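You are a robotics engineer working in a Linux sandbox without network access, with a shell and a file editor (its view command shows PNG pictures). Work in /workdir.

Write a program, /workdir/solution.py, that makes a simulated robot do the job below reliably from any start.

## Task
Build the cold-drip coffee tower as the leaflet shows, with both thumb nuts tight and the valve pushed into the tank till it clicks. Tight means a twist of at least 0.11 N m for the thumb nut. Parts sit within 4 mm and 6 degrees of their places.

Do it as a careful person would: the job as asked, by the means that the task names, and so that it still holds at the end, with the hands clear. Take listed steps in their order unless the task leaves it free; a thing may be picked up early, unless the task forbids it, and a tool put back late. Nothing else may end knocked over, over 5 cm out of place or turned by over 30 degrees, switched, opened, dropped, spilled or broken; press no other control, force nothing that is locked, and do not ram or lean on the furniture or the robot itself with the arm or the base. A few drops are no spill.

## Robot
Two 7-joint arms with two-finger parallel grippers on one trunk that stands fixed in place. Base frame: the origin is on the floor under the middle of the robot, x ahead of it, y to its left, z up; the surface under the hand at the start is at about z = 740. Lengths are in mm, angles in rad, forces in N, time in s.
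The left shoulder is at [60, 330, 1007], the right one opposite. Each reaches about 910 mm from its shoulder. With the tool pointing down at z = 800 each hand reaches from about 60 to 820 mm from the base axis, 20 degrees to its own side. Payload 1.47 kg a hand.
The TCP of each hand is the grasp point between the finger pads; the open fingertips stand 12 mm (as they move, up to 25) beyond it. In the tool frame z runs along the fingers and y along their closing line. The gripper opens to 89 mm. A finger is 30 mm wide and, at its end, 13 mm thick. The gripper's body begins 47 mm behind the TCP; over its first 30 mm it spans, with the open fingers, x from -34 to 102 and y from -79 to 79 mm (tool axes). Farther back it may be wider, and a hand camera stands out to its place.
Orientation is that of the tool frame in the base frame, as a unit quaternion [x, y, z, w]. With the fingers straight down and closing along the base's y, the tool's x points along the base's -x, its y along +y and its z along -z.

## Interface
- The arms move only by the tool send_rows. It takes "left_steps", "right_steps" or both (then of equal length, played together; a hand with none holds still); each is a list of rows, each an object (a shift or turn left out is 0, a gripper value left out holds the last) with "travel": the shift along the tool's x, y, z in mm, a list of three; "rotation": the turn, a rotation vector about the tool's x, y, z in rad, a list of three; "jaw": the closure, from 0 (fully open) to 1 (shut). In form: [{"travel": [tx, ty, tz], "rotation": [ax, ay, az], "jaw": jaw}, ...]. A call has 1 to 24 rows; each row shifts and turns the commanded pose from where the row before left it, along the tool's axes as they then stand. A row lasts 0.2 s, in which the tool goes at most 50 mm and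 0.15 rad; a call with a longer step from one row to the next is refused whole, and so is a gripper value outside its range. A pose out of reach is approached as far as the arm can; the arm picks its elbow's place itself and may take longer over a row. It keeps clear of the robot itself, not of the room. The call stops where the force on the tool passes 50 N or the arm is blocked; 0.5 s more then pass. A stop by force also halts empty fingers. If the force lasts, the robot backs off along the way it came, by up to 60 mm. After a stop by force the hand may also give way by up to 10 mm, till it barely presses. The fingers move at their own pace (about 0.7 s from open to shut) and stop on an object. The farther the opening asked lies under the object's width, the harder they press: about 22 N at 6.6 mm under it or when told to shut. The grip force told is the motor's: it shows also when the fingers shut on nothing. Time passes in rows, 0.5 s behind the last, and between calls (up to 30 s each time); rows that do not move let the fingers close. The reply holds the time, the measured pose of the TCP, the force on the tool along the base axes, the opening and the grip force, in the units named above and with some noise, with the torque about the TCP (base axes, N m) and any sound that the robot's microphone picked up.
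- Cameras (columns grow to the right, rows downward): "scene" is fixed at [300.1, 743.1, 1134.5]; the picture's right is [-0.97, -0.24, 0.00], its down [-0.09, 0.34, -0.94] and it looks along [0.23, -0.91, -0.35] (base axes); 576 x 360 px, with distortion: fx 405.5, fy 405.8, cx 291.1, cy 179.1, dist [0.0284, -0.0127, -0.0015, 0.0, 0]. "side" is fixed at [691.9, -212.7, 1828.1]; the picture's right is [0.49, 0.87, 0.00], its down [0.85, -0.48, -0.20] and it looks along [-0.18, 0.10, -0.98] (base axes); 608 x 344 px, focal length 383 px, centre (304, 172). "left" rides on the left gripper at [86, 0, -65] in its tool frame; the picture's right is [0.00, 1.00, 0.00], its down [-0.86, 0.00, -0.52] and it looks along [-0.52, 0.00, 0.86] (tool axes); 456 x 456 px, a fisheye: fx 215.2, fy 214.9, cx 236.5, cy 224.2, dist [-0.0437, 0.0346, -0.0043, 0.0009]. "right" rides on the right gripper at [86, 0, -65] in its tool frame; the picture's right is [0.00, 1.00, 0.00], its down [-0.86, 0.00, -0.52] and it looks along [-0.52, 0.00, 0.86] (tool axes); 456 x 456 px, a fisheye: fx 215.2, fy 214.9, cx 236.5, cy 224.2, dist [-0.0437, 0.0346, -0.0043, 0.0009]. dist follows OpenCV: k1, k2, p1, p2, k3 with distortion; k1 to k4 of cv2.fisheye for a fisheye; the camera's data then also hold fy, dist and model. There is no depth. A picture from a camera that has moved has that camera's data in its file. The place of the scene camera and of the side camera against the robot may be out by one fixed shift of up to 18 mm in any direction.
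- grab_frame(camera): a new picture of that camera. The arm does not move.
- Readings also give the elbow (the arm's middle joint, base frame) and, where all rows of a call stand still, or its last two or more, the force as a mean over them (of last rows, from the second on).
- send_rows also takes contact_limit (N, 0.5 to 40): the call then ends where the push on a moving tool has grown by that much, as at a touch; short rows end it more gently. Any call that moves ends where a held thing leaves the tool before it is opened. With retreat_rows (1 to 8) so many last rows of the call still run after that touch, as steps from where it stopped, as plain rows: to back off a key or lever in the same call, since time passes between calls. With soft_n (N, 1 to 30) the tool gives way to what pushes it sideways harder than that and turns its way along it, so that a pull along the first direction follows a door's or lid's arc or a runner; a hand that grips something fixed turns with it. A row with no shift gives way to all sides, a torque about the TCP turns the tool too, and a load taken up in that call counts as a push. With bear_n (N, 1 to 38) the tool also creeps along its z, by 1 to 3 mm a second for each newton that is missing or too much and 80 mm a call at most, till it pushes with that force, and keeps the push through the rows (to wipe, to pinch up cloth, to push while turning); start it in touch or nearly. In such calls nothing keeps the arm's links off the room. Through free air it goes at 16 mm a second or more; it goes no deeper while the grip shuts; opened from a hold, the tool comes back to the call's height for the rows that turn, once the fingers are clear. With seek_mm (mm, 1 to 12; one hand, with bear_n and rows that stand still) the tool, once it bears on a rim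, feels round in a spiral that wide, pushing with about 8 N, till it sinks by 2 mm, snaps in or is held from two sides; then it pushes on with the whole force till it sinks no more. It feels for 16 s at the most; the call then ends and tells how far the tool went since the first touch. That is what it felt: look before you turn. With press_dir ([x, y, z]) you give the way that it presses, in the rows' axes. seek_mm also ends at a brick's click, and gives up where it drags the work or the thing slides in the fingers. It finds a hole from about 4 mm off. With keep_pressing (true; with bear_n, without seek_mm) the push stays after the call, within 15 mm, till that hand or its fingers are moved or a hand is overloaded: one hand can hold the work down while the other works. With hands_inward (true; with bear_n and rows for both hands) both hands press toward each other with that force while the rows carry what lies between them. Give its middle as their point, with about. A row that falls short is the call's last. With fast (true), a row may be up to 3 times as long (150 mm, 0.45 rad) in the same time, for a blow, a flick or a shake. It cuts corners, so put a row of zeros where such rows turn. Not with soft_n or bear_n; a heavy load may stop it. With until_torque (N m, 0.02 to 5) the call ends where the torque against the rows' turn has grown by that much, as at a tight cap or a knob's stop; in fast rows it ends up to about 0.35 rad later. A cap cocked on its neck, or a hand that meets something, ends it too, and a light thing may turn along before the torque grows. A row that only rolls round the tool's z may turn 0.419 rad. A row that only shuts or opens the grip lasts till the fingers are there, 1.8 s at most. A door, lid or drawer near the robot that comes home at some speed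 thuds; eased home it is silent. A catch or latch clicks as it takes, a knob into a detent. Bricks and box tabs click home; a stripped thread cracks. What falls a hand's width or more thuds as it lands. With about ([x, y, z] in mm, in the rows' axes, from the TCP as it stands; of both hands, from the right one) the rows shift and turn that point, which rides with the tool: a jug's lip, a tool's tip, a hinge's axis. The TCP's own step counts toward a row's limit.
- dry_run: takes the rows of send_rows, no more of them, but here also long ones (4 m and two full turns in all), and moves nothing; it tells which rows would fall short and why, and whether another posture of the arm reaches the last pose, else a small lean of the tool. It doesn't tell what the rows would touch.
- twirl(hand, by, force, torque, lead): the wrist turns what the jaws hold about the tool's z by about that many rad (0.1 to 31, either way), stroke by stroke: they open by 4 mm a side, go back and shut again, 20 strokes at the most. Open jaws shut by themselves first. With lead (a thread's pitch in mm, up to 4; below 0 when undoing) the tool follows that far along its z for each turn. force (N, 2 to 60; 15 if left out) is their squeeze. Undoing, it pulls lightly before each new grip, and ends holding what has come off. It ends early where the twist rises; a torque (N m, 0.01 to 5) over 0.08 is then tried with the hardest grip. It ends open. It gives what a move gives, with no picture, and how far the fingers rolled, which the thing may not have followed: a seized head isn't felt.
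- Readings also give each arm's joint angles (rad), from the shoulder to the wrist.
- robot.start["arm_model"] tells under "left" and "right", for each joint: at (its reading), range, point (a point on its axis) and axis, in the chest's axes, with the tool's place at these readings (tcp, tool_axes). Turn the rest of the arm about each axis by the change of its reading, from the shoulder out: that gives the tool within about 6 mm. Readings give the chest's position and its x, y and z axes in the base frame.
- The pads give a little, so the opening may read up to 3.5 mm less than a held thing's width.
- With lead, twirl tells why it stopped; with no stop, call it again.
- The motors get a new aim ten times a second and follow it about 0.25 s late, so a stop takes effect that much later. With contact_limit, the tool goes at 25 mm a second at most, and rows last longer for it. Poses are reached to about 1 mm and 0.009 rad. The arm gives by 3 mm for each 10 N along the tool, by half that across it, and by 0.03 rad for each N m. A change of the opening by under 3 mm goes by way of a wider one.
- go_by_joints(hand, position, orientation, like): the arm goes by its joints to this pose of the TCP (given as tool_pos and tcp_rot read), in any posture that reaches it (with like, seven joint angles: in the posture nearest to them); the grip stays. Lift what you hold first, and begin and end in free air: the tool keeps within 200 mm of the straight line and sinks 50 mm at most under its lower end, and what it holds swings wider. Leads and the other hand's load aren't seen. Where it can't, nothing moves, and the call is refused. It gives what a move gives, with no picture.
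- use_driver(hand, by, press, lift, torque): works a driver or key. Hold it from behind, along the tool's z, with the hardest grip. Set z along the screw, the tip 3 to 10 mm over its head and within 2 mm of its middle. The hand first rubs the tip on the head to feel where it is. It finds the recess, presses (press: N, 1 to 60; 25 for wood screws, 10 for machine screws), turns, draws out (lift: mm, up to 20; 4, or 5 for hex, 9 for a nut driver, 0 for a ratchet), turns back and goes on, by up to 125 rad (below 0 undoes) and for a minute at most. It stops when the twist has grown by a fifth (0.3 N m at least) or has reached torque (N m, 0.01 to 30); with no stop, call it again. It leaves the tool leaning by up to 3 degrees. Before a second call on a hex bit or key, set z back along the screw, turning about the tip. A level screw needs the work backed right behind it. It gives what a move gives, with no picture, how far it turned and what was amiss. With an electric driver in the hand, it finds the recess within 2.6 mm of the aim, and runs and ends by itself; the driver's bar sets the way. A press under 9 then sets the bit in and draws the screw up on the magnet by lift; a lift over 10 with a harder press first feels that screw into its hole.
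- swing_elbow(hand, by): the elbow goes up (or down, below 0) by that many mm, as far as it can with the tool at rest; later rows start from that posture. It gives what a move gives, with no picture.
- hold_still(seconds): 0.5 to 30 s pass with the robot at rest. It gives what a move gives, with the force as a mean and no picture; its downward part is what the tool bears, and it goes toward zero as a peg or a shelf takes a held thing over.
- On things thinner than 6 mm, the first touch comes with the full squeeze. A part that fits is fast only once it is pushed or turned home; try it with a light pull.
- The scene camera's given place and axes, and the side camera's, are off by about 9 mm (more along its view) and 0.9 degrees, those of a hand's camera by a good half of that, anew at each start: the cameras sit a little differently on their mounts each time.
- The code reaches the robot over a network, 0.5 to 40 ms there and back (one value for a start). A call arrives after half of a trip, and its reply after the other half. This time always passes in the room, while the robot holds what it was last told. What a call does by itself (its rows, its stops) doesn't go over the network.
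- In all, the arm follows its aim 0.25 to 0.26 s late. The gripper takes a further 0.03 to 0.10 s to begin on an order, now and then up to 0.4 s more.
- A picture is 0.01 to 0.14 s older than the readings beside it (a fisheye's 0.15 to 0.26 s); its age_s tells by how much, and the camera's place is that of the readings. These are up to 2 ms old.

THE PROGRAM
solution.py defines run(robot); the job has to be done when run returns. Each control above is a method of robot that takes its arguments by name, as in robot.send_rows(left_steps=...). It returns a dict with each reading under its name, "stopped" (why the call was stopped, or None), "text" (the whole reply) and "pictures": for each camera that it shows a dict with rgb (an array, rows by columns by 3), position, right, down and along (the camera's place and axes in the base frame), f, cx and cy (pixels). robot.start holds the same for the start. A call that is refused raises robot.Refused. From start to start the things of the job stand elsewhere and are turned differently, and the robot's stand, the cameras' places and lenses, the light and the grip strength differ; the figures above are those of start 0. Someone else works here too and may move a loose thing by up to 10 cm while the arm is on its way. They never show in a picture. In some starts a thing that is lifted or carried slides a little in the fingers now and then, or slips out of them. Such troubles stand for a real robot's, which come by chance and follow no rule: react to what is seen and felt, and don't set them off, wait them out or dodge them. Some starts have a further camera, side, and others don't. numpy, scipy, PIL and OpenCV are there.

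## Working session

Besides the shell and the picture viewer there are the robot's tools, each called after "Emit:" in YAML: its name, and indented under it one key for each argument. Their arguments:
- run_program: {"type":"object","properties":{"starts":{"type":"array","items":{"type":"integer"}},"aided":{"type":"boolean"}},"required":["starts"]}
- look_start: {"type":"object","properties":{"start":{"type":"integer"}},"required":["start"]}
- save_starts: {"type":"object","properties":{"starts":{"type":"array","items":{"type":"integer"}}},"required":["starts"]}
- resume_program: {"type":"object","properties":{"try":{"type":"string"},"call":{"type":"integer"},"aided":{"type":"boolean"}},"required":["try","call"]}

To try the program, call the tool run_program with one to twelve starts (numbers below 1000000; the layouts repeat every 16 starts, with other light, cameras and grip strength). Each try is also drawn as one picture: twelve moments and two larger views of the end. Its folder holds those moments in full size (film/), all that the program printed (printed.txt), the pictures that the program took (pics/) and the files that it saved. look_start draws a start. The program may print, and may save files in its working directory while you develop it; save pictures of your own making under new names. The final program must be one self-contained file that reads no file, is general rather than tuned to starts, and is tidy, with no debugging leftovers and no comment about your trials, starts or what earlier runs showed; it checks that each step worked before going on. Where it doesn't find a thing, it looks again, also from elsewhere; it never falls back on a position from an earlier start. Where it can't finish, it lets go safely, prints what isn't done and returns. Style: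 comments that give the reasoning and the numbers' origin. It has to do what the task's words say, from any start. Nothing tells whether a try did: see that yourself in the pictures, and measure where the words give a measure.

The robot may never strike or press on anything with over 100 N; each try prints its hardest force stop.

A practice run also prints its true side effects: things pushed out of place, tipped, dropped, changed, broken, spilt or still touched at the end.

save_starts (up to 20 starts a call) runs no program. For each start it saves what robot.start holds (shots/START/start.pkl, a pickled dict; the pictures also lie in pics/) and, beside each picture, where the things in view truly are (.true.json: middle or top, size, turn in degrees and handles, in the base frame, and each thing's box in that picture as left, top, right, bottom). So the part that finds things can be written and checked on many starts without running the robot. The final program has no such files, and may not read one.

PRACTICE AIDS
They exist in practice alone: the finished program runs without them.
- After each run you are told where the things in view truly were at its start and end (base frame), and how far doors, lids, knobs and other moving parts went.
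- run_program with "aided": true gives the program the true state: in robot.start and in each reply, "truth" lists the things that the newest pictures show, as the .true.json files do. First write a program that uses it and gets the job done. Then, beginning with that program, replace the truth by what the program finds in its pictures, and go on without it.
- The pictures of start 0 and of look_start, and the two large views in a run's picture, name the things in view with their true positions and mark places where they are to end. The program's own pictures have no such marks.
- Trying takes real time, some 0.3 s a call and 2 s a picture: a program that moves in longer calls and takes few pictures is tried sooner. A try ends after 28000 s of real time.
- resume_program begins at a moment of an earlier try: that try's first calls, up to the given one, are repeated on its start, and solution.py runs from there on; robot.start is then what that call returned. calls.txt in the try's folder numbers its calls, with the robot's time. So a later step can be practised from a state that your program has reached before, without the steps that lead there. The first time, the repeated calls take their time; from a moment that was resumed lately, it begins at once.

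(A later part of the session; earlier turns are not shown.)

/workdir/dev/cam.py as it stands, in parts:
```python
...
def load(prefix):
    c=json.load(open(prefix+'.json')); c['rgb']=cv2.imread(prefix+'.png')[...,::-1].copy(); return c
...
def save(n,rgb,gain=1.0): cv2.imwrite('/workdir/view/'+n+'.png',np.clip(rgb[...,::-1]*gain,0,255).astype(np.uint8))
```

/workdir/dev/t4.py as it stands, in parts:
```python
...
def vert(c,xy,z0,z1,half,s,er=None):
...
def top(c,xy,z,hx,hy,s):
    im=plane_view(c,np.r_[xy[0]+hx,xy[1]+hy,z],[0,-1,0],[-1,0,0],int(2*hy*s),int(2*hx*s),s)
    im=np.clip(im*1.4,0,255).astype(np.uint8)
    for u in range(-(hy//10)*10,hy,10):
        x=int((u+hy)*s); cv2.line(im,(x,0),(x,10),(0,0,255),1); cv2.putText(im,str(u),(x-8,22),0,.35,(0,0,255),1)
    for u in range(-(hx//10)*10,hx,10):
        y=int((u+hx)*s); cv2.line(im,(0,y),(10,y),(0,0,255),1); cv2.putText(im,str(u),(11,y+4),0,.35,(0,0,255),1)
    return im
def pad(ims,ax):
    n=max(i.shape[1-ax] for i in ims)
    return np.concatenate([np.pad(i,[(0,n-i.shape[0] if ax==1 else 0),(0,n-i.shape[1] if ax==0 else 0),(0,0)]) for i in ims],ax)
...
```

```bash
cd /workdir; cat runs/007_start25/printed.txt | sed 's/the force on the tool changed by as much.*got/LIMIT/' | cut -c1-420 | grep -v '^go'
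```

```text
small carafe grip t 12.5 p [ 433.  -314.9  818.3] e [ 0.3   0.6  -0.29] F [-1.1, -0.5, 2.7] T [0.02, -0.02, 0.01] gap 56.0 27.5 []
  hold [-0.5  0.8 70.5] 50.0 0
  put t 24.9 p [508.6 -63.1 832.5] e [0. 0. 0.] F [-0.2, 0.0, 0.6] T [-0.04, -0.02, -0.04] gap 56.0 27.9 ["stopped in row 6 (right hand): LIMIT"]
  foot at 22.0
  open t 25.9 p [508.5 -63.1 832.5] e [-0.1  0.   0. ] F [0.5, -0.3, -0.1] T [-0.01, 0.0, 0.0] gap 72.1 0.1 []
  now [509.0, -64.0, 799.0] [22. 97.] 51.0 0 [508.0, -64.0, 864.0] 8.0
oak shelf grip t 41.6 p [589.2 128.2 779.9] e [-0.6  -0.8   1.14] F [0.2, -0.4, 0.8] T [0.02, 0.04, 0.03] gap 58.1 27.5 []
NO IK [ 523.84  -61.77 1130.  ]
  hold [ -0.3 -16.9  19.3] -90.0 0
  put t 52.6 p [ 508.1  -80.5 1007.8] e [0. 0. 0.] F [0.7, 0.3, 0.5] T [0.08, -0.06, 0.03] gap 58.1 28.1 ["stopped in row 5 (left hand): LIMIT"]
  foot at 248.5
  open t 53.6 p [ 507.6  -79.4 1007.8] e [-0.5  1.1  0. ] F [0.1, 1.0, 0.4] T [0.01, 0.02, 0.03] gap 75.4 0.2 ['heard: thud']
  now [528.0, -160.0, 745.0] [ 0. 11.] -1.0 180 [508.0, -64.0, 864.0] 8.0
grounds chamber grip t 72.3 p [ 663.4 -243.3  811.3] e [ 0.1  -1.3   1.56] F [0.5, 0.2, 0.3] T [0.01, 0.0, -0.02] gap 38.9 27.9 []
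  hold [-0.1 -1.9 72.3] 154.0 1
  put t 83.1 p [508.5 -66.9 920.3] e [ 0.1 -0.1 -0.2] F [0.6, 0.1, -0.5] T [0.01, -0.01, -0.01] gap 38.9 28.2 []
  foot at 108.0
  open t 88.7 p [508.1 -66.5 918.1] e [-0.3  0.3 -2.4] F [-1.9, 0.4, -7.1] T [0.0, -0.04, 0.0] gap 49.6 0.0 []
  now [502.0, -60.0, 839.0] [ 61. 137.] 161.0 5 [503.0, -62.0, 867.0] 11.0
filter disc grip t 105.2 p [ 448.9 -564.   786.5] e [-0.3  -0.4  -0.08] F [0.5, -0.1, -0.2] T [0.0, 0.03, 0.02] gap 12.0 27.5 []
  hold [ 0.6  0.6 46.8] 103.0 0
  put t 117.1 p [507.8 -64.  946. ] e [-0.5 -0.4 -0.4] F [1.2, 0.2, 0.1] T [0.01, -0.03, 0.0] gap 12.0 28.0 []
  foot at 159.20000000000005
  open t 118.1 p [507.7 -64.  946. ] e [-0.6 -0.4 -0.4] F [-1.2, 0.9, 0.1] T [0.02, 0.0, -0.02] gap 30.5 0.0 []
  now [493.0, -47.0, 872.0] [104. 160.] 103.0 43 [503.0, -62.0, 867.0] 11.0
drip spreader grip t 133.1 p [ 537.9 -448.3  779.4] e [-0.1  -0.4  -0.05] F [0.6, 0.3, -0.4] T [-0.01, 0.02, 0.03] gap 41.6 27.7 []
  hold [ 0.3 -0.5 31.9] 2.0 0
  put t 145.5 p [507.4 -66.  943.1] e [-0.9  0.1 -0.1] F [0.7, 0.4, 0.2] T [0.01, -0.02, -0.01] gap 41.6 28.1 []
  foot at 171.19999999999993
  open t 146.5 p [507.4 -66.  943.2] e [-0.9  0.1 -0. ] F [-0.6, 0.5, 0.1] T [0.01, 0.0, 0.0] gap 57.7 0.1 []
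  now [506.0, -63.0, 883.0] [122. 163.] 1.0 26 [503.0, -62.0, 867.0] 11.0
NO IK [ 685.  145. 1040.]
black shelf grip t 162.4 p [685.  144.2 776.8] e [-0.2  -1.2  -0.96] F [0.3, -0.5, 1.0] T [0.04, 0.05, -0.04] gap 58.1 28.1 []
  hold [ 0.7  0.6 17.4] 8.0 0
  put t 172.8 p [ 509.1  -63.3 1008.3] e [0. 0. 0.] F [-0.5, 0.5, -0.2] T [0.02, -0.07, -0.01] gap 58.1 27.4 ["stopped in row 5 (left hand): LIMIT"]
  foot at 250.89999999999986
  open t 173.8 p [ 509.1  -63.2 1008.3] e [0.  0.1 0. ] F [-0.1, 1.4, -0.5] T [-0.02, -0.04, 0.01] gap 75.1 0.0 ['heard: thud']
  now [562.0, -204.0, 778.0] [ 0. 75.] 19.0 68 [503.0, -62.0, 867.0] 11.0
thumb nut grip t 188.3 p [426.2 159.9 776.4] e [-0.6   0.5   0.16] F [1.3, 0.4, 1.6] T [-0.01, -0.01, 0.01] gap 24.8 28.0 []
NO IK [ 573.36  -54.81 1130.  ]
  hold [-0.4 -0.4 27.8] 84.0 1
  put t 199.3 p [ 573.2  -55.6 1003. ] e [0.17 0.46 0.1 ] F [-0.2, 0.3, -0.4] T [0.02, 0.02, 0.0] gap 24.8 27.8 []
  foot at 235.20000000000005
  twirl t 218.4 p [575.9 -51.2 999.7] e [0. 0. 0.] F [0.8, 0.5, 0.1] T [-0.14, 0.07, 0.01] gap 5.8 27.7 ['fingers rolled: 1.92', 'strokes: 2', 'stopped: the grip shut on nothing']
   {'name': 'thumb nut', 'centre': [485.0, -11.0, 749.0], 'size': [25.0, 25.0, 18.0], 'yaw': 93.0, 'tilt': 0, 'foot_top_z': [740.0, 758.0]}
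  open t 219.9 p [575.8 -51.  999.7] e [-0.1  0.2  0. ] F [0.3, -0.5, 0.5] T [0.02, -0.01, -0.01] gap 44.9 0.0 []
  now [485.0, -11.0, 749.0] [ 0. 18.] 93.0 0 [509.0, -70.0, 867.0] 10.0
thumb nut grip t 233.9 p [484.6 184.6 777. ] e [-0.3   0.    0.56] F [-0.7, 0.5, -0.1] T [0.03, 0.02, -0.02] gap 24.8 27.9 []
  hold [ 0.4  0.4 29.9] 40.0 1
  put t 244.9 p [ 441.9  -72.1 1014.5] e [0. 0. 0.] F [-0.8, -0.1, -0.2] T [-0.02, 0.0, 0.04] gap 24.2 27.6 ["stopped in row 5 (left hand): LIMIT"]
  foot at 244.5999999999999
  twirl t 293.5 p [ 435.7  -68.5 1013.7] e [0. 0. 0.] F [0.1, 0.5, -0.1] T [-0.01, -0.01, -0.02] gap 37.1 0.1 ['fingers rolled: 12.008', 'strokes: 6']
   {'name': 'thumb nut', 'centre': [432.0, -67.0, 989.0], 'size': [25.0, 25.0, 18.0], 'yaw': 89.0, 'tilt': 0, 'foot_top_z': [980.0, 998.0]}
  twirl t 333.1 p [ 431.9  -66.1 1012.7] e [0. 0. 0.] F [0.5, 0.3, -0.6] T [0.02, 0.01, 0.01] gap 38.0 0.1 ['fingers rolled: 12.008', 'strokes: 5']
   {'name': 'thumb nut', 'centre': [432.0, -66.0, 987.0], 'size': [25.0, 25.0, 18.0], 'yaw': 121.0, 'tilt': 0, 'foot_top_z': [978.0, 996.0]}
  twirl t 381.5 p [ 430.9  -66.5 1009.9] e [0. 0. 0.] F [0.6, -0.1, -0.9] T [0.02, 0.0, 0.0] gap 38.0 0.0 ['fingers rolled: 12.008', 'strokes: 5']
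   {'name': 'thumb nut', 'centre': [431.0, -67.0, 985.0], 'size': [25.0, 25.0, 18.0], 'yaw': 155.0, 'tilt': 0, 'foot_top_z': [976.0, 994.0]}
  open t 382.5 p [ 430.9  -66.5 1009.9] e [0. 0. 0.] F [0.3, 0.0, -0.3] T [0.0, -0.02, 0.02] gap 45.2 0.0 []
  now [431.0, -67.0, 985.0] [236. 254.] 155.0 0 [497.0, -67.0, 864.0] -1.0
water tank grip t 397.1 p [ 568.5 -181.   877.8] e [0.1 0.1 0.2] F [0.7, -1.4, 0.4] T [0.2, 0.02, -0.03] gap 0.0 22.0 []
  hold [-69.9 176.8 401. ] 144.0 78
  put t 407.3 p [ 480.     1.6 1183.7] e [-1.4  2.8  0. ] F [0.0, -0.4, 0.1] T [-0.03, -0.01, -0.01] gap 0.0 22.0 []
  foot at 42.700000000000045
  open t 408.7 p [ 480.1    1.5 1183.6] e [-1.3  2.7 -0.1] F [-0.4, 0.6, -0.7] T [-0.01, -0.01, -0.01] gap 75.3 0.1 []
  now [578.0, -241.0, 772.0] [-11.  76.] 144.0 78 [497.0, -67.0, 864.0] -1.0
drip valve grip t 420.6 p [ 635.2 -444.   872.9] e [ 0.    1.4  -0.18] F [-0.9, -1.2, 0.2] T [0.03, -0.03, -0.01] gap 11.8 27.3 []
  hold [ -0.4   0.6 124.5] -111.0 0
  put t 435.8 p [ 507.8  -63.6 1082.4] e [ 0.2 -0.3  0.3] F [1.1, 0.0, -0.3] T [0.02, -0.01, -0.02] gap 11.8 27.9 []
  foot at 217.9000000000001
  bear 5 t 437.4 p [ 508.2  -63.5 1070.9] e [0. 0. 0.] F [-0.6, 0.9, 0.2] T [-0.01, -0.02, -0.01] gap 11.8 28.1 []
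   {'name': 'drip valve', 'centre': [508.0, -64.0, 1008.0], 'size': [12.0, 12.0, 123.0], 'yaw': -111.0, 'tilt': 0, 'foot_top_z': [946.0, 1069.0]}
  bear 10 t 438.9 p [ 508.4  -63.3 1049.3] e [0. 0. 0.] F [0.0, -0.3, -0.1] T [-0.01, 0.0, -0.04] gap 11.8 27.6 []
   {'name': 'drip valve', 'centre': [509.0, -64.0, 986.0], 'size': [12.0, 12.0, 123.0], 'yaw': -111.0, 'tilt': 0, 'foot_top_z': [924.0, 1047.0]}
  bear 15 t 440.4 p [ 508.5  -63.4 1019.2] e [0. 0. 0.] F [0.0, 1.3, -0.4] T [0.01, 0.03, -0.02] gap 11.8 27.6 []
   {'name': 'drip valve', 'centre': [509.0, -64.0, 956.0], 'size': [12.0, 12.0, 123.0], 'yaw': -111.0, 'tilt': 0, 'foot_top_z': [894.0, 1017.0]}
  bear 20 t 442.0 p [508.7 -64.2 990.5] e [0. 0. 0.] F [0.3, 0.2, 2.2] T [-0.03, -0.01, 0.0] gap 11.8 28.4 []
   {'name': 'drip valve', 'centre': [509.0, -65.0, 927.0], 'size': [12.0, 12.0, 123.0], 'yaw': -111.0, 'tilt': 0, 'foot_top_z': [866.0, 989.0]}
  open t 442.9 p [508.5 -64.3 989.4] e [-0.2 -0.1 -1.1] F [-0.6, 0.1, -0.1] T [0.02, 0.04, 0.01] gap 39.8 0.1 []
  now [508.0, -66.0, 928.0] [126. 249.] -113.0 1 [497.0, -67.0, 864.0] -1.0
tank lid grip t 458.2 p [486.4 304.4 768.2] e [-1.    0.5   0.64] F [-0.4, -0.1, 0.3] T [0.02, -0.02, 0.04] gap 58.1 27.5 []
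  hold [ 0.   0.8 28.1] 21.0 0
  put t 471.8 p [ 509.3  -63.4 1065.4] e [0.  0.2 0.1] F [0.6, 0.2, -0.7] T [0.0, -0.04, 0.01] gap 58.1 27.7 []
  foot at 297.3000000000002
  open t 473.0 p [ 509.3  -63.4 1065.5] e [0.  0.2 0.2] F [0.4, 0.3, 0.6] T [0.01, 0.0, 0.0] gap 74.9 0.0 []
  now [436.0, -225.0, 750.0] [-1. 22.] 85.0 5 [497.0, -67.0, 864.0] -1.0
real 433.2906651496887
```

```bash
cd /workdir; cat > dev/t5.py <<'E'
import sys,glob; sys.path.insert(0,'/workdir/dev')
from t4 import *
cs=pickle.load(open('runs/003_start0/cal.pkl','rb'))
a=top(cs['013_valve'],[560,-385],748,130,130,2.3); b=top(cs['013_valve'],[560,-385],776,130,130,2.3)
import ba
r=pickle.load(open(sorted(glob.glob('runs/007_start25/snap_*thumb_pre.pkl'))[1],'rb')); c=r['pictures']['left']
d=top(c,[620,145],760,130,130,2.3)
e=top(cs['003_standtop'],[528,-130],768,65,100,4); f=vert(cs['005_carafe'],[535,-300],730,800,50,5)
save('a',pad([pad([a,b,d],1),pad([e,f],1)],0))
E
python3 dev/t5.py
```

```text
(no output)
```

View /workdir/view/a.png

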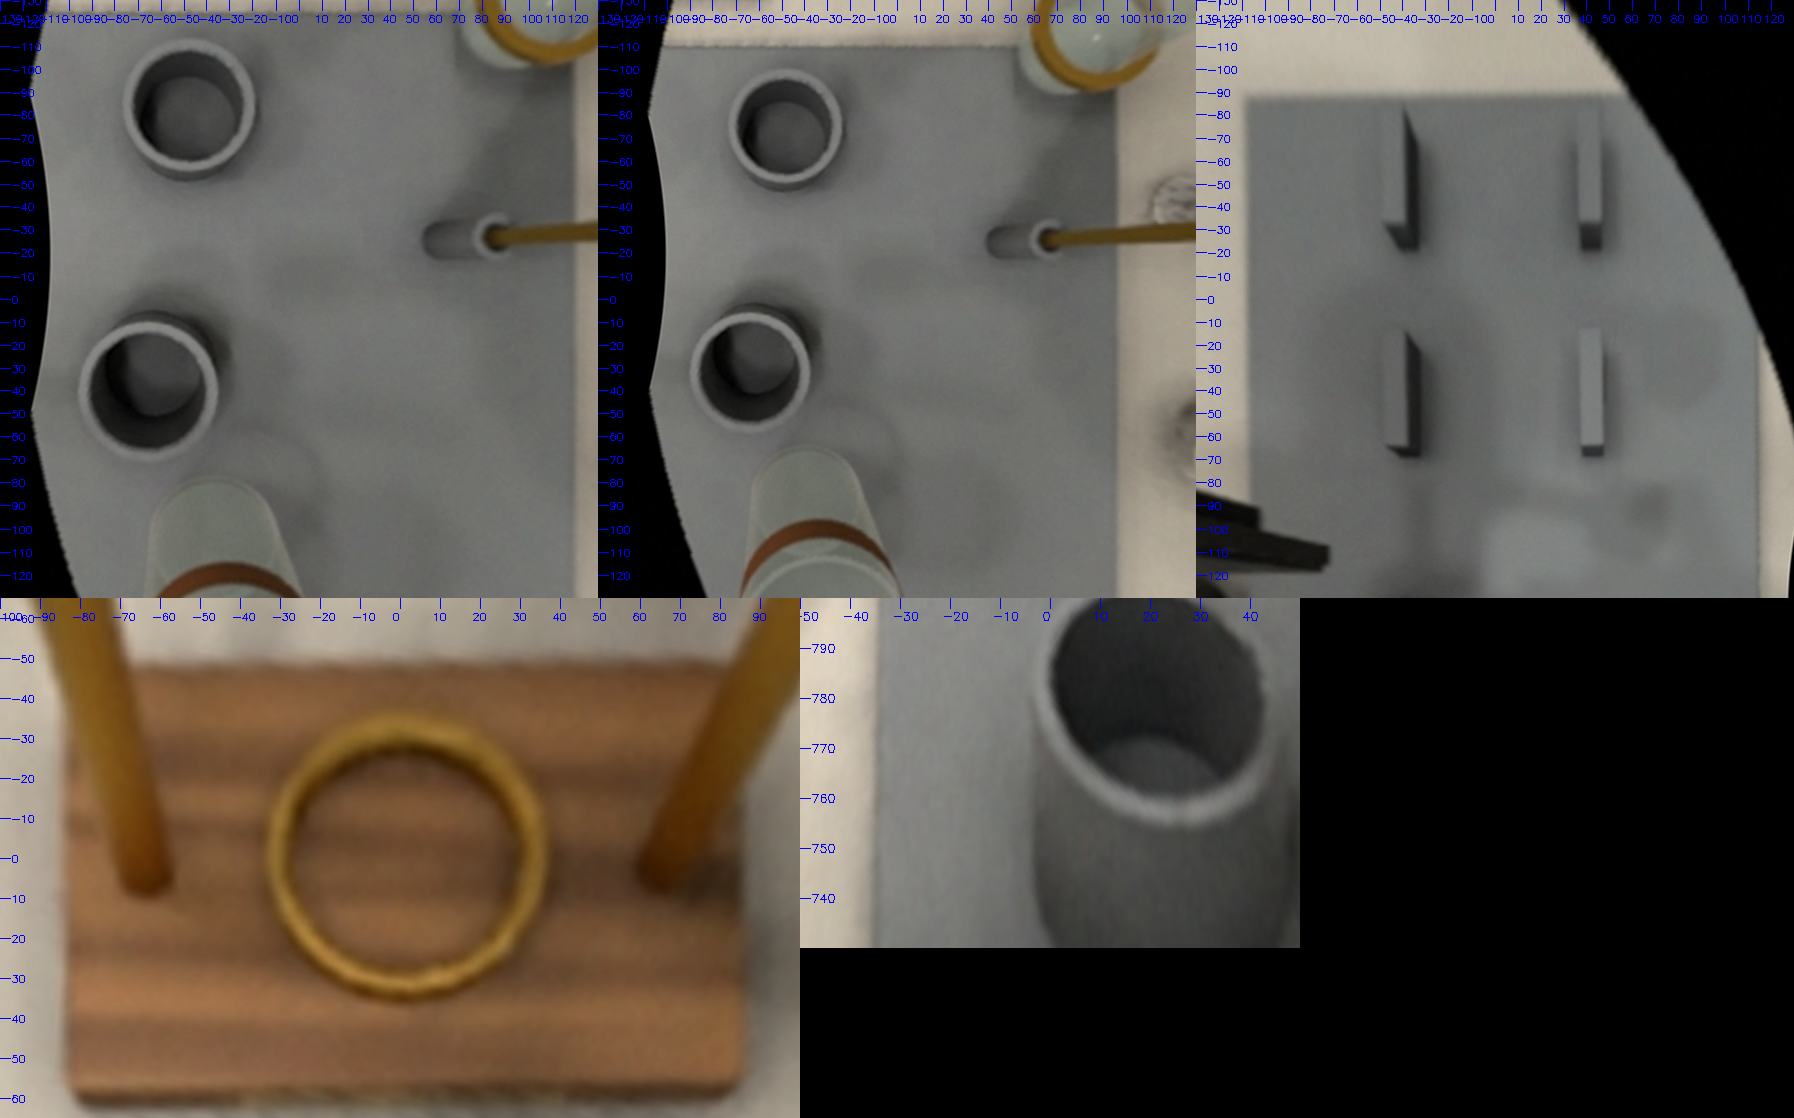

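```bash
cd /workdir; ls; ls dev src runs; cat src/10_geometry.py; cat src/30_arm.py
```

```text
dev
pics
runs
shots
solution.py
src
start0
view
dev:
__pycache__
ba.py
base.py
cam.py
kin.py
lab.py
t1.py
t2.py
t3.py
t4.py
t5.py
t6.py
truth.py

runs:
002_start0
003_start0
004_start0
005_start9
006_start9
007_start25

src:
10_geometry.py
30_arm.py
import math

import cv2
import numpy as np
from scipy.optimize import least_squares
from scipy.spatial.transform import Rotation

UP = np.array([0.0, 0.0, 1.0])


class Trouble(Exception):
    """A step did not work out; the text says what was seen or felt."""


# ------------------------------------------------------------------ geometry
# A pose is a 4 x 4 matrix in mm; most helpers also take stacks of them.

def unit(v):
    v = np.asarray(v, float)
    return v / (np.linalg.norm(v, axis=-1, keepdims=True) + 1e-12)


def pose(position=(0, 0, 0), turn=(0, 0, 0)):
    """The pose with this position and rotation vector."""
    position, turn = np.broadcast_arrays(np.asarray(position, float), np.asarray(turn, float))
    out = np.zeros(position.shape[:-1] + (4, 4))
    out[..., :3, :3] = Rotation.from_rotvec(turn.reshape(-1, 3).copy()).as_matrix().reshape(out[..., :3, :3].shape)
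    out[..., :3, 3] = position
    out[..., 3, 3] = 1.0
    return out


def spin(angle):
    """A turn about z."""
    return pose(turn=np.multiply.outer(angle, UP))


def pitch(angle):
    """A turn about y."""
    return pose(turn=np.multiply.outer(angle, [0.0, 1.0, 0.0]))


def inverse(frame):
    return np.linalg.inv(frame)


def shifted(frame, by):
    """The pose moved by a vector of the base frame."""
    out = np.array(frame)
    out[..., :3, 3] += by
    return out


def carry(frame, points):
    """Points (n x 3) given in a frame, in that frame's parent."""
    return points @ np.swapaxes(frame[..., :3, :3], -1, -2) + frame[..., None, :3, 3]


def turn_between(a, b):
    """The rotation vector, in base axes, that takes orientation a to b."""
    step = b[..., :3, :3] @ np.swapaxes(a[..., :3, :3], -1, -2)
    return Rotation.from_matrix(step.reshape(-1, 3, 3)).as_rotvec().reshape(step.shape[:-1])


def along_axis(position, axis):
    """The pose whose z is the axis, reached from upright by the shortest turn."""
    axis = unit(axis)
    about = np.cross(UP, axis) + [1e-9, 0, 0]
    return pose(position, unit(about) * np.arccos(np.clip(axis[..., 2:], -1, 1)))


def lean_of(frame):
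    """The angle of a pose's z from the vertical, in degrees."""
    return math.degrees(math.acos(np.clip(frame[2, 2], -1, 1)))


def heading_of(frame):
    return math.atan2(frame[1, 0], frame[0, 0])


def apart(a, b):
    return float(np.linalg.norm(a[:3, 3] - b[:3, 3]))


def rod(radius, low, high, x=0.0, y=0.0):
    """An upright cylinder: (round, centre, half sizes)."""
    return True, np.array([x, y, (low + high) / 2]), np.array([radius, radius, (high - low) / 2])


def slab(length, width, low, high, x=0.0, y=0.0):
    """A box: (round, centre, half sizes)."""
    return False, np.array([x, y, (low + high) / 2]), np.array([length, width, high - low]) / 2


def distance_to(solids, points):
    """Signed distance from points to the nearest of some solids, in the solids' frame."""
    best = np.full(points.shape[:-1], np.inf)
    for is_round, centre, half in solids:
        x, y, z = (np.abs(points[..., i] - centre[i]) for i in range(3))
        z = z - half[2]
        if is_round:
            side = np.hypot(x, y) - half[0]
        else:
            x, y = x - half[0], y - half[1]
            side = np.hypot(np.maximum(x, 0), np.maximum(y, 0)) + np.minimum(np.maximum(x, y), 0)
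        outside = np.hypot(np.maximum(side, 0), np.maximum(z, 0))
        best = np.minimum(best, outside + np.minimum(np.maximum(side, z), 0))
    return best


# ------------------------------------------------------------------ the arms

JAW_OPEN = 88.9
TOOL_DOWN = pitch(math.pi)        # fingers down, camera on the robot's side


def finger_tip(gap):
    """How far the tips stand beyond the TCP: 12 mm when open, and they swing on links of 55 mm."""
    return math.sqrt(55.0 ** 2 - (35.5 - (JAW_OPEN - gap) / 2) ** 2) - 30.0


def hand_balls(gap):
    """The gripper as balls (x, y, z, radius) in the tool frame: (fingers, body)."""
    tip, fingers, body = finger_tip(gap), [], []
    for side in (-1, 1):
        fingers += [(x, side * (gap / 2 + 3.2), tip - 3 - back, 3.2)
                    for x in (-12, -4, 4, 12) for back in (0, 8, 16, 24, 32)]
        fingers += [(x, side * (gap / 2 + 7), tip - back, 6.5) for x in (-4, 4) for back in (10, 20, 30)]
        body += [(x, side * (gap / 2 + 12), tip - 46, 11) for x in (-5, 5)]
        body += [(0, side * (gap / 2 + 21), tip - 58, 11), (0, side * 70, -56, 13), (0, side * 68, -74, 15)]
        body += [(x, side * y, -63, 16) for x in (-15, 0, 15) for y in (11, 34)]
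        body += [(0, side * 12, -92, 35)]
    body += [(0, 0, -125, 39), (0, 0, -160, 42), (0, 0, -200, 46), (0, 0, -250, 52)]
    body += [(-46, 0, -95, 18), (-46, 0, -110, 18)]                                     # plug box
    body += [(93, 0, -81, 21), (45, 0, -116, 7), (57, 0, -108, 7), (69, 0, -101, 7)]    # camera, bracket
    return np.array(fingers, float), np.array(body, float)


class Arm:
    """One arm: its kinematics, its last readings and its plain moves."""

    def __init__(self, robot, side, readings):
        self.robot, self.side, self.readings = robot, side, readings
        model = robot.start["arm_model"][side]
        chest = np.eye(4)
        chest[:3, :3] = np.array(robot.start["chest axes"]).T
        chest[:3, 3] = robot.start["chest position"]
        self.at = np.array(model["at"])
        self.low, self.high = np.array(model["range"]).T
        self.points = carry(chest, np.array(model["point"]))
        self.axes = unit(np.array(model["axis"]) @ chest[:3, :3].T)
        tool = np.eye(4)
        tool[:3, :3] = Rotation.from_matrix(np.array(model["tool_axes"]).T).as_matrix()
        tool[:3, 3] = model["tcp"]
        self.tool_at = chest @ tool
        self.shoulder = self.points[0]
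        self.aim = self.tool        # the commanded pose, which rows add to
        self.load = None            # (thing, its pose in the tool frame)

    def read(self, name):
        return self.readings[f"{self.side}_{name}"]

    @property
    def tool(self):
        return pose(self.read("tool_pos"), Rotation.from_quat(self.read("tcp_rot")).as_rotvec())

    @property
    def joints(self):
        return np.array(self.read("joint angles"))

    @property
    def gap(self):
        return self.read("finger_gap")

    def forward(self, joints):
        """Tool poses, and each joint's point and axis, for a stack of postures."""
        count = len(joints)
        turn, shift = np.tile(np.eye(3), (count, 1, 1)), np.zeros((count, 3))
        points, axes = np.empty((count, 7, 3)), np.empty((count, 7, 3))
        for i in range(7):
            points[:, i], axes[:, i] = turn @ self.points[i] + shift, turn @ self.axes[i]
            cross = np.cross(np.eye(3), self.axes[i])
            angle = (joints[:, i] - self.at[i])[:, None, None]
            turn = turn @ (np.eye(3) + np.sin(angle) * cross + (1 - np.cos(angle)) * (cross @ cross))
            shift = points[:, i] - turn @ self.points[i]
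        moved = np.tile(np.eye(4), (count, 1, 1))
        moved[:, :3, :3], moved[:, :3, 3] = turn, shift
        return moved @ self.tool_at, points, axes

    def solve(self, tools, seeds=None):
        """Postures for a stack of tool poses, and which of them are sound.

        Without seeds the elbow is drawn upward, away from the things on the table.
        Sound means: reached, off the joint limits and short of full stretch.
        """
        if seeds is None:
            away = tools[:, :3, 3] - 150 * tools[:, :3, 2] - self.shoulder
            joints = np.tile([0.0, 0.2, 0.0, 1.8, 0.0, 1.2, 0.0], (len(tools), 1))
            joints[:, 0] = np.arctan2(away[:, 1], away[:, 0]) * np.sign(self.axes[0, 2])
            reached, _, axes = self.forward(joints)
            twist = np.swapaxes(reached[:, :3, :3], 1, 2) @ tools[:, :3, :3]
            joints[:, 6] = (np.arctan2(twist[:, 1, 0] - twist[:, 0, 1], twist[:, 0, 0] + twist[:, 1, 1])
                            * np.sum(axes[:, 6] * reached[:, :3, 2], 1))
            pulls = [0.02] * 12 + [0.002] * 6 + [0.0] * 12
        else:
            joints, pulls = np.array(np.broadcast_to(seeds, (len(tools), 7))), [0.0] * 14
        liking = np.array([0.0, 0.0, 1.0, 0.0, 0.15, 0.0, 0.1])
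        for pull in pulls:
            reached, points, axes = self.forward(joints)
            miss = np.hstack([(tools - reached)[:, :3, 3] / 300, turn_between(reached, tools)])
            rates = np.concatenate([np.cross(axes, reached[:, None, :3, 3] - points) / 300, axes], 2)
            normal = rates @ np.swapaxes(rates, 1, 2) + np.diag(pull * liking + 1e-3)
            step = np.linalg.solve(normal, rates @ miss[..., None] - (pull * liking * joints)[..., None])[..., 0]
            step *= np.minimum(1, 0.4 / (np.abs(step).max(1, keepdims=True) + 1e-9))
            joints = np.clip(joints + step, self.low + 0.12, self.high - 0.12)
        # Upper arm and forearm add up to 648 mm; the rest is kept for small corrections.
        stretch = np.linalg.norm(points[:, 4] - self.shoulder, axis=1)
        return joints, (np.abs(miss).max(1) < 2e-3) & (stretch < 640) & (np.abs(joints[:, 2]) < 1.5)

    def link_balls(self, points):
        """Upper arm, forearm and wrist as balls, from the joints' points."""
        elbow, wrist = points[:, 3], points[:, 4]
        centres = [(self.shoulder + elbow) / 2] + [elbow + f * (wrist - elbow) for f in (0, 0.2, 0.4, 0.6, 0.8, 1)]
        return np.stack(centres, 1), np.array([70.0, 80, 70, 60, 55, 60, 68])

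    def call(self, name, **arguments):
        reply = getattr(self.robot, name)(**arguments)
        self.readings.update(reply)
        return reply

    def go(self, joints):
        """Goes by the joints to a posture."""
        target = self.forward(joints[None])[0][0]
        reply = self.call("go_by_joints", hand=self.side, position=target[:3, 3].tolist(),
                          orientation=Rotation.from_matrix(target[:3, :3]).as_quat().tolist(),
                          like=joints.tolist())
        self.aim = self.tool if reply["stopped"] else target
        return reply

    def line(self, target, step=30.0, **options):
        """Moves the tool straight to a pose, in rows of at most step mm."""
        shift = target[:3, 3] - self.aim[:3, 3]
        turn = self.aim[:3, :3].T @ turn_between(self.aim, target)
        count = max(1, math.ceil(np.linalg.norm(shift) / step), math.ceil(np.linalg.norm(turn) / 0.1))
        rows = [{"travel": ((self.aim @ pose(turn=turn * i / count))[:3, :3].T @ shift / count).tolist(),
                 "rotation": (turn / count).tolist()} for i in range(count)]
        for first in range(0, count, 24):
            reply = self.call("send_rows", **{f"{self.side}_steps": rows[first:first + 24]}, **options)
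            if reply["stopped"]:
                break
        # After a stop, or short of the target, the robot goes on from where the tool stands.
        self.aim = self.tool if reply["stopped"] or apart(self.tool, target) > 6 else target
        return reply

    def open_to(self, gap):
        closure = float(np.clip(1 - gap / JAW_OPEN, 0, 1))
        return self.call("send_rows", **{f"{self.side}_steps": [{"jaw": closure}]})
```

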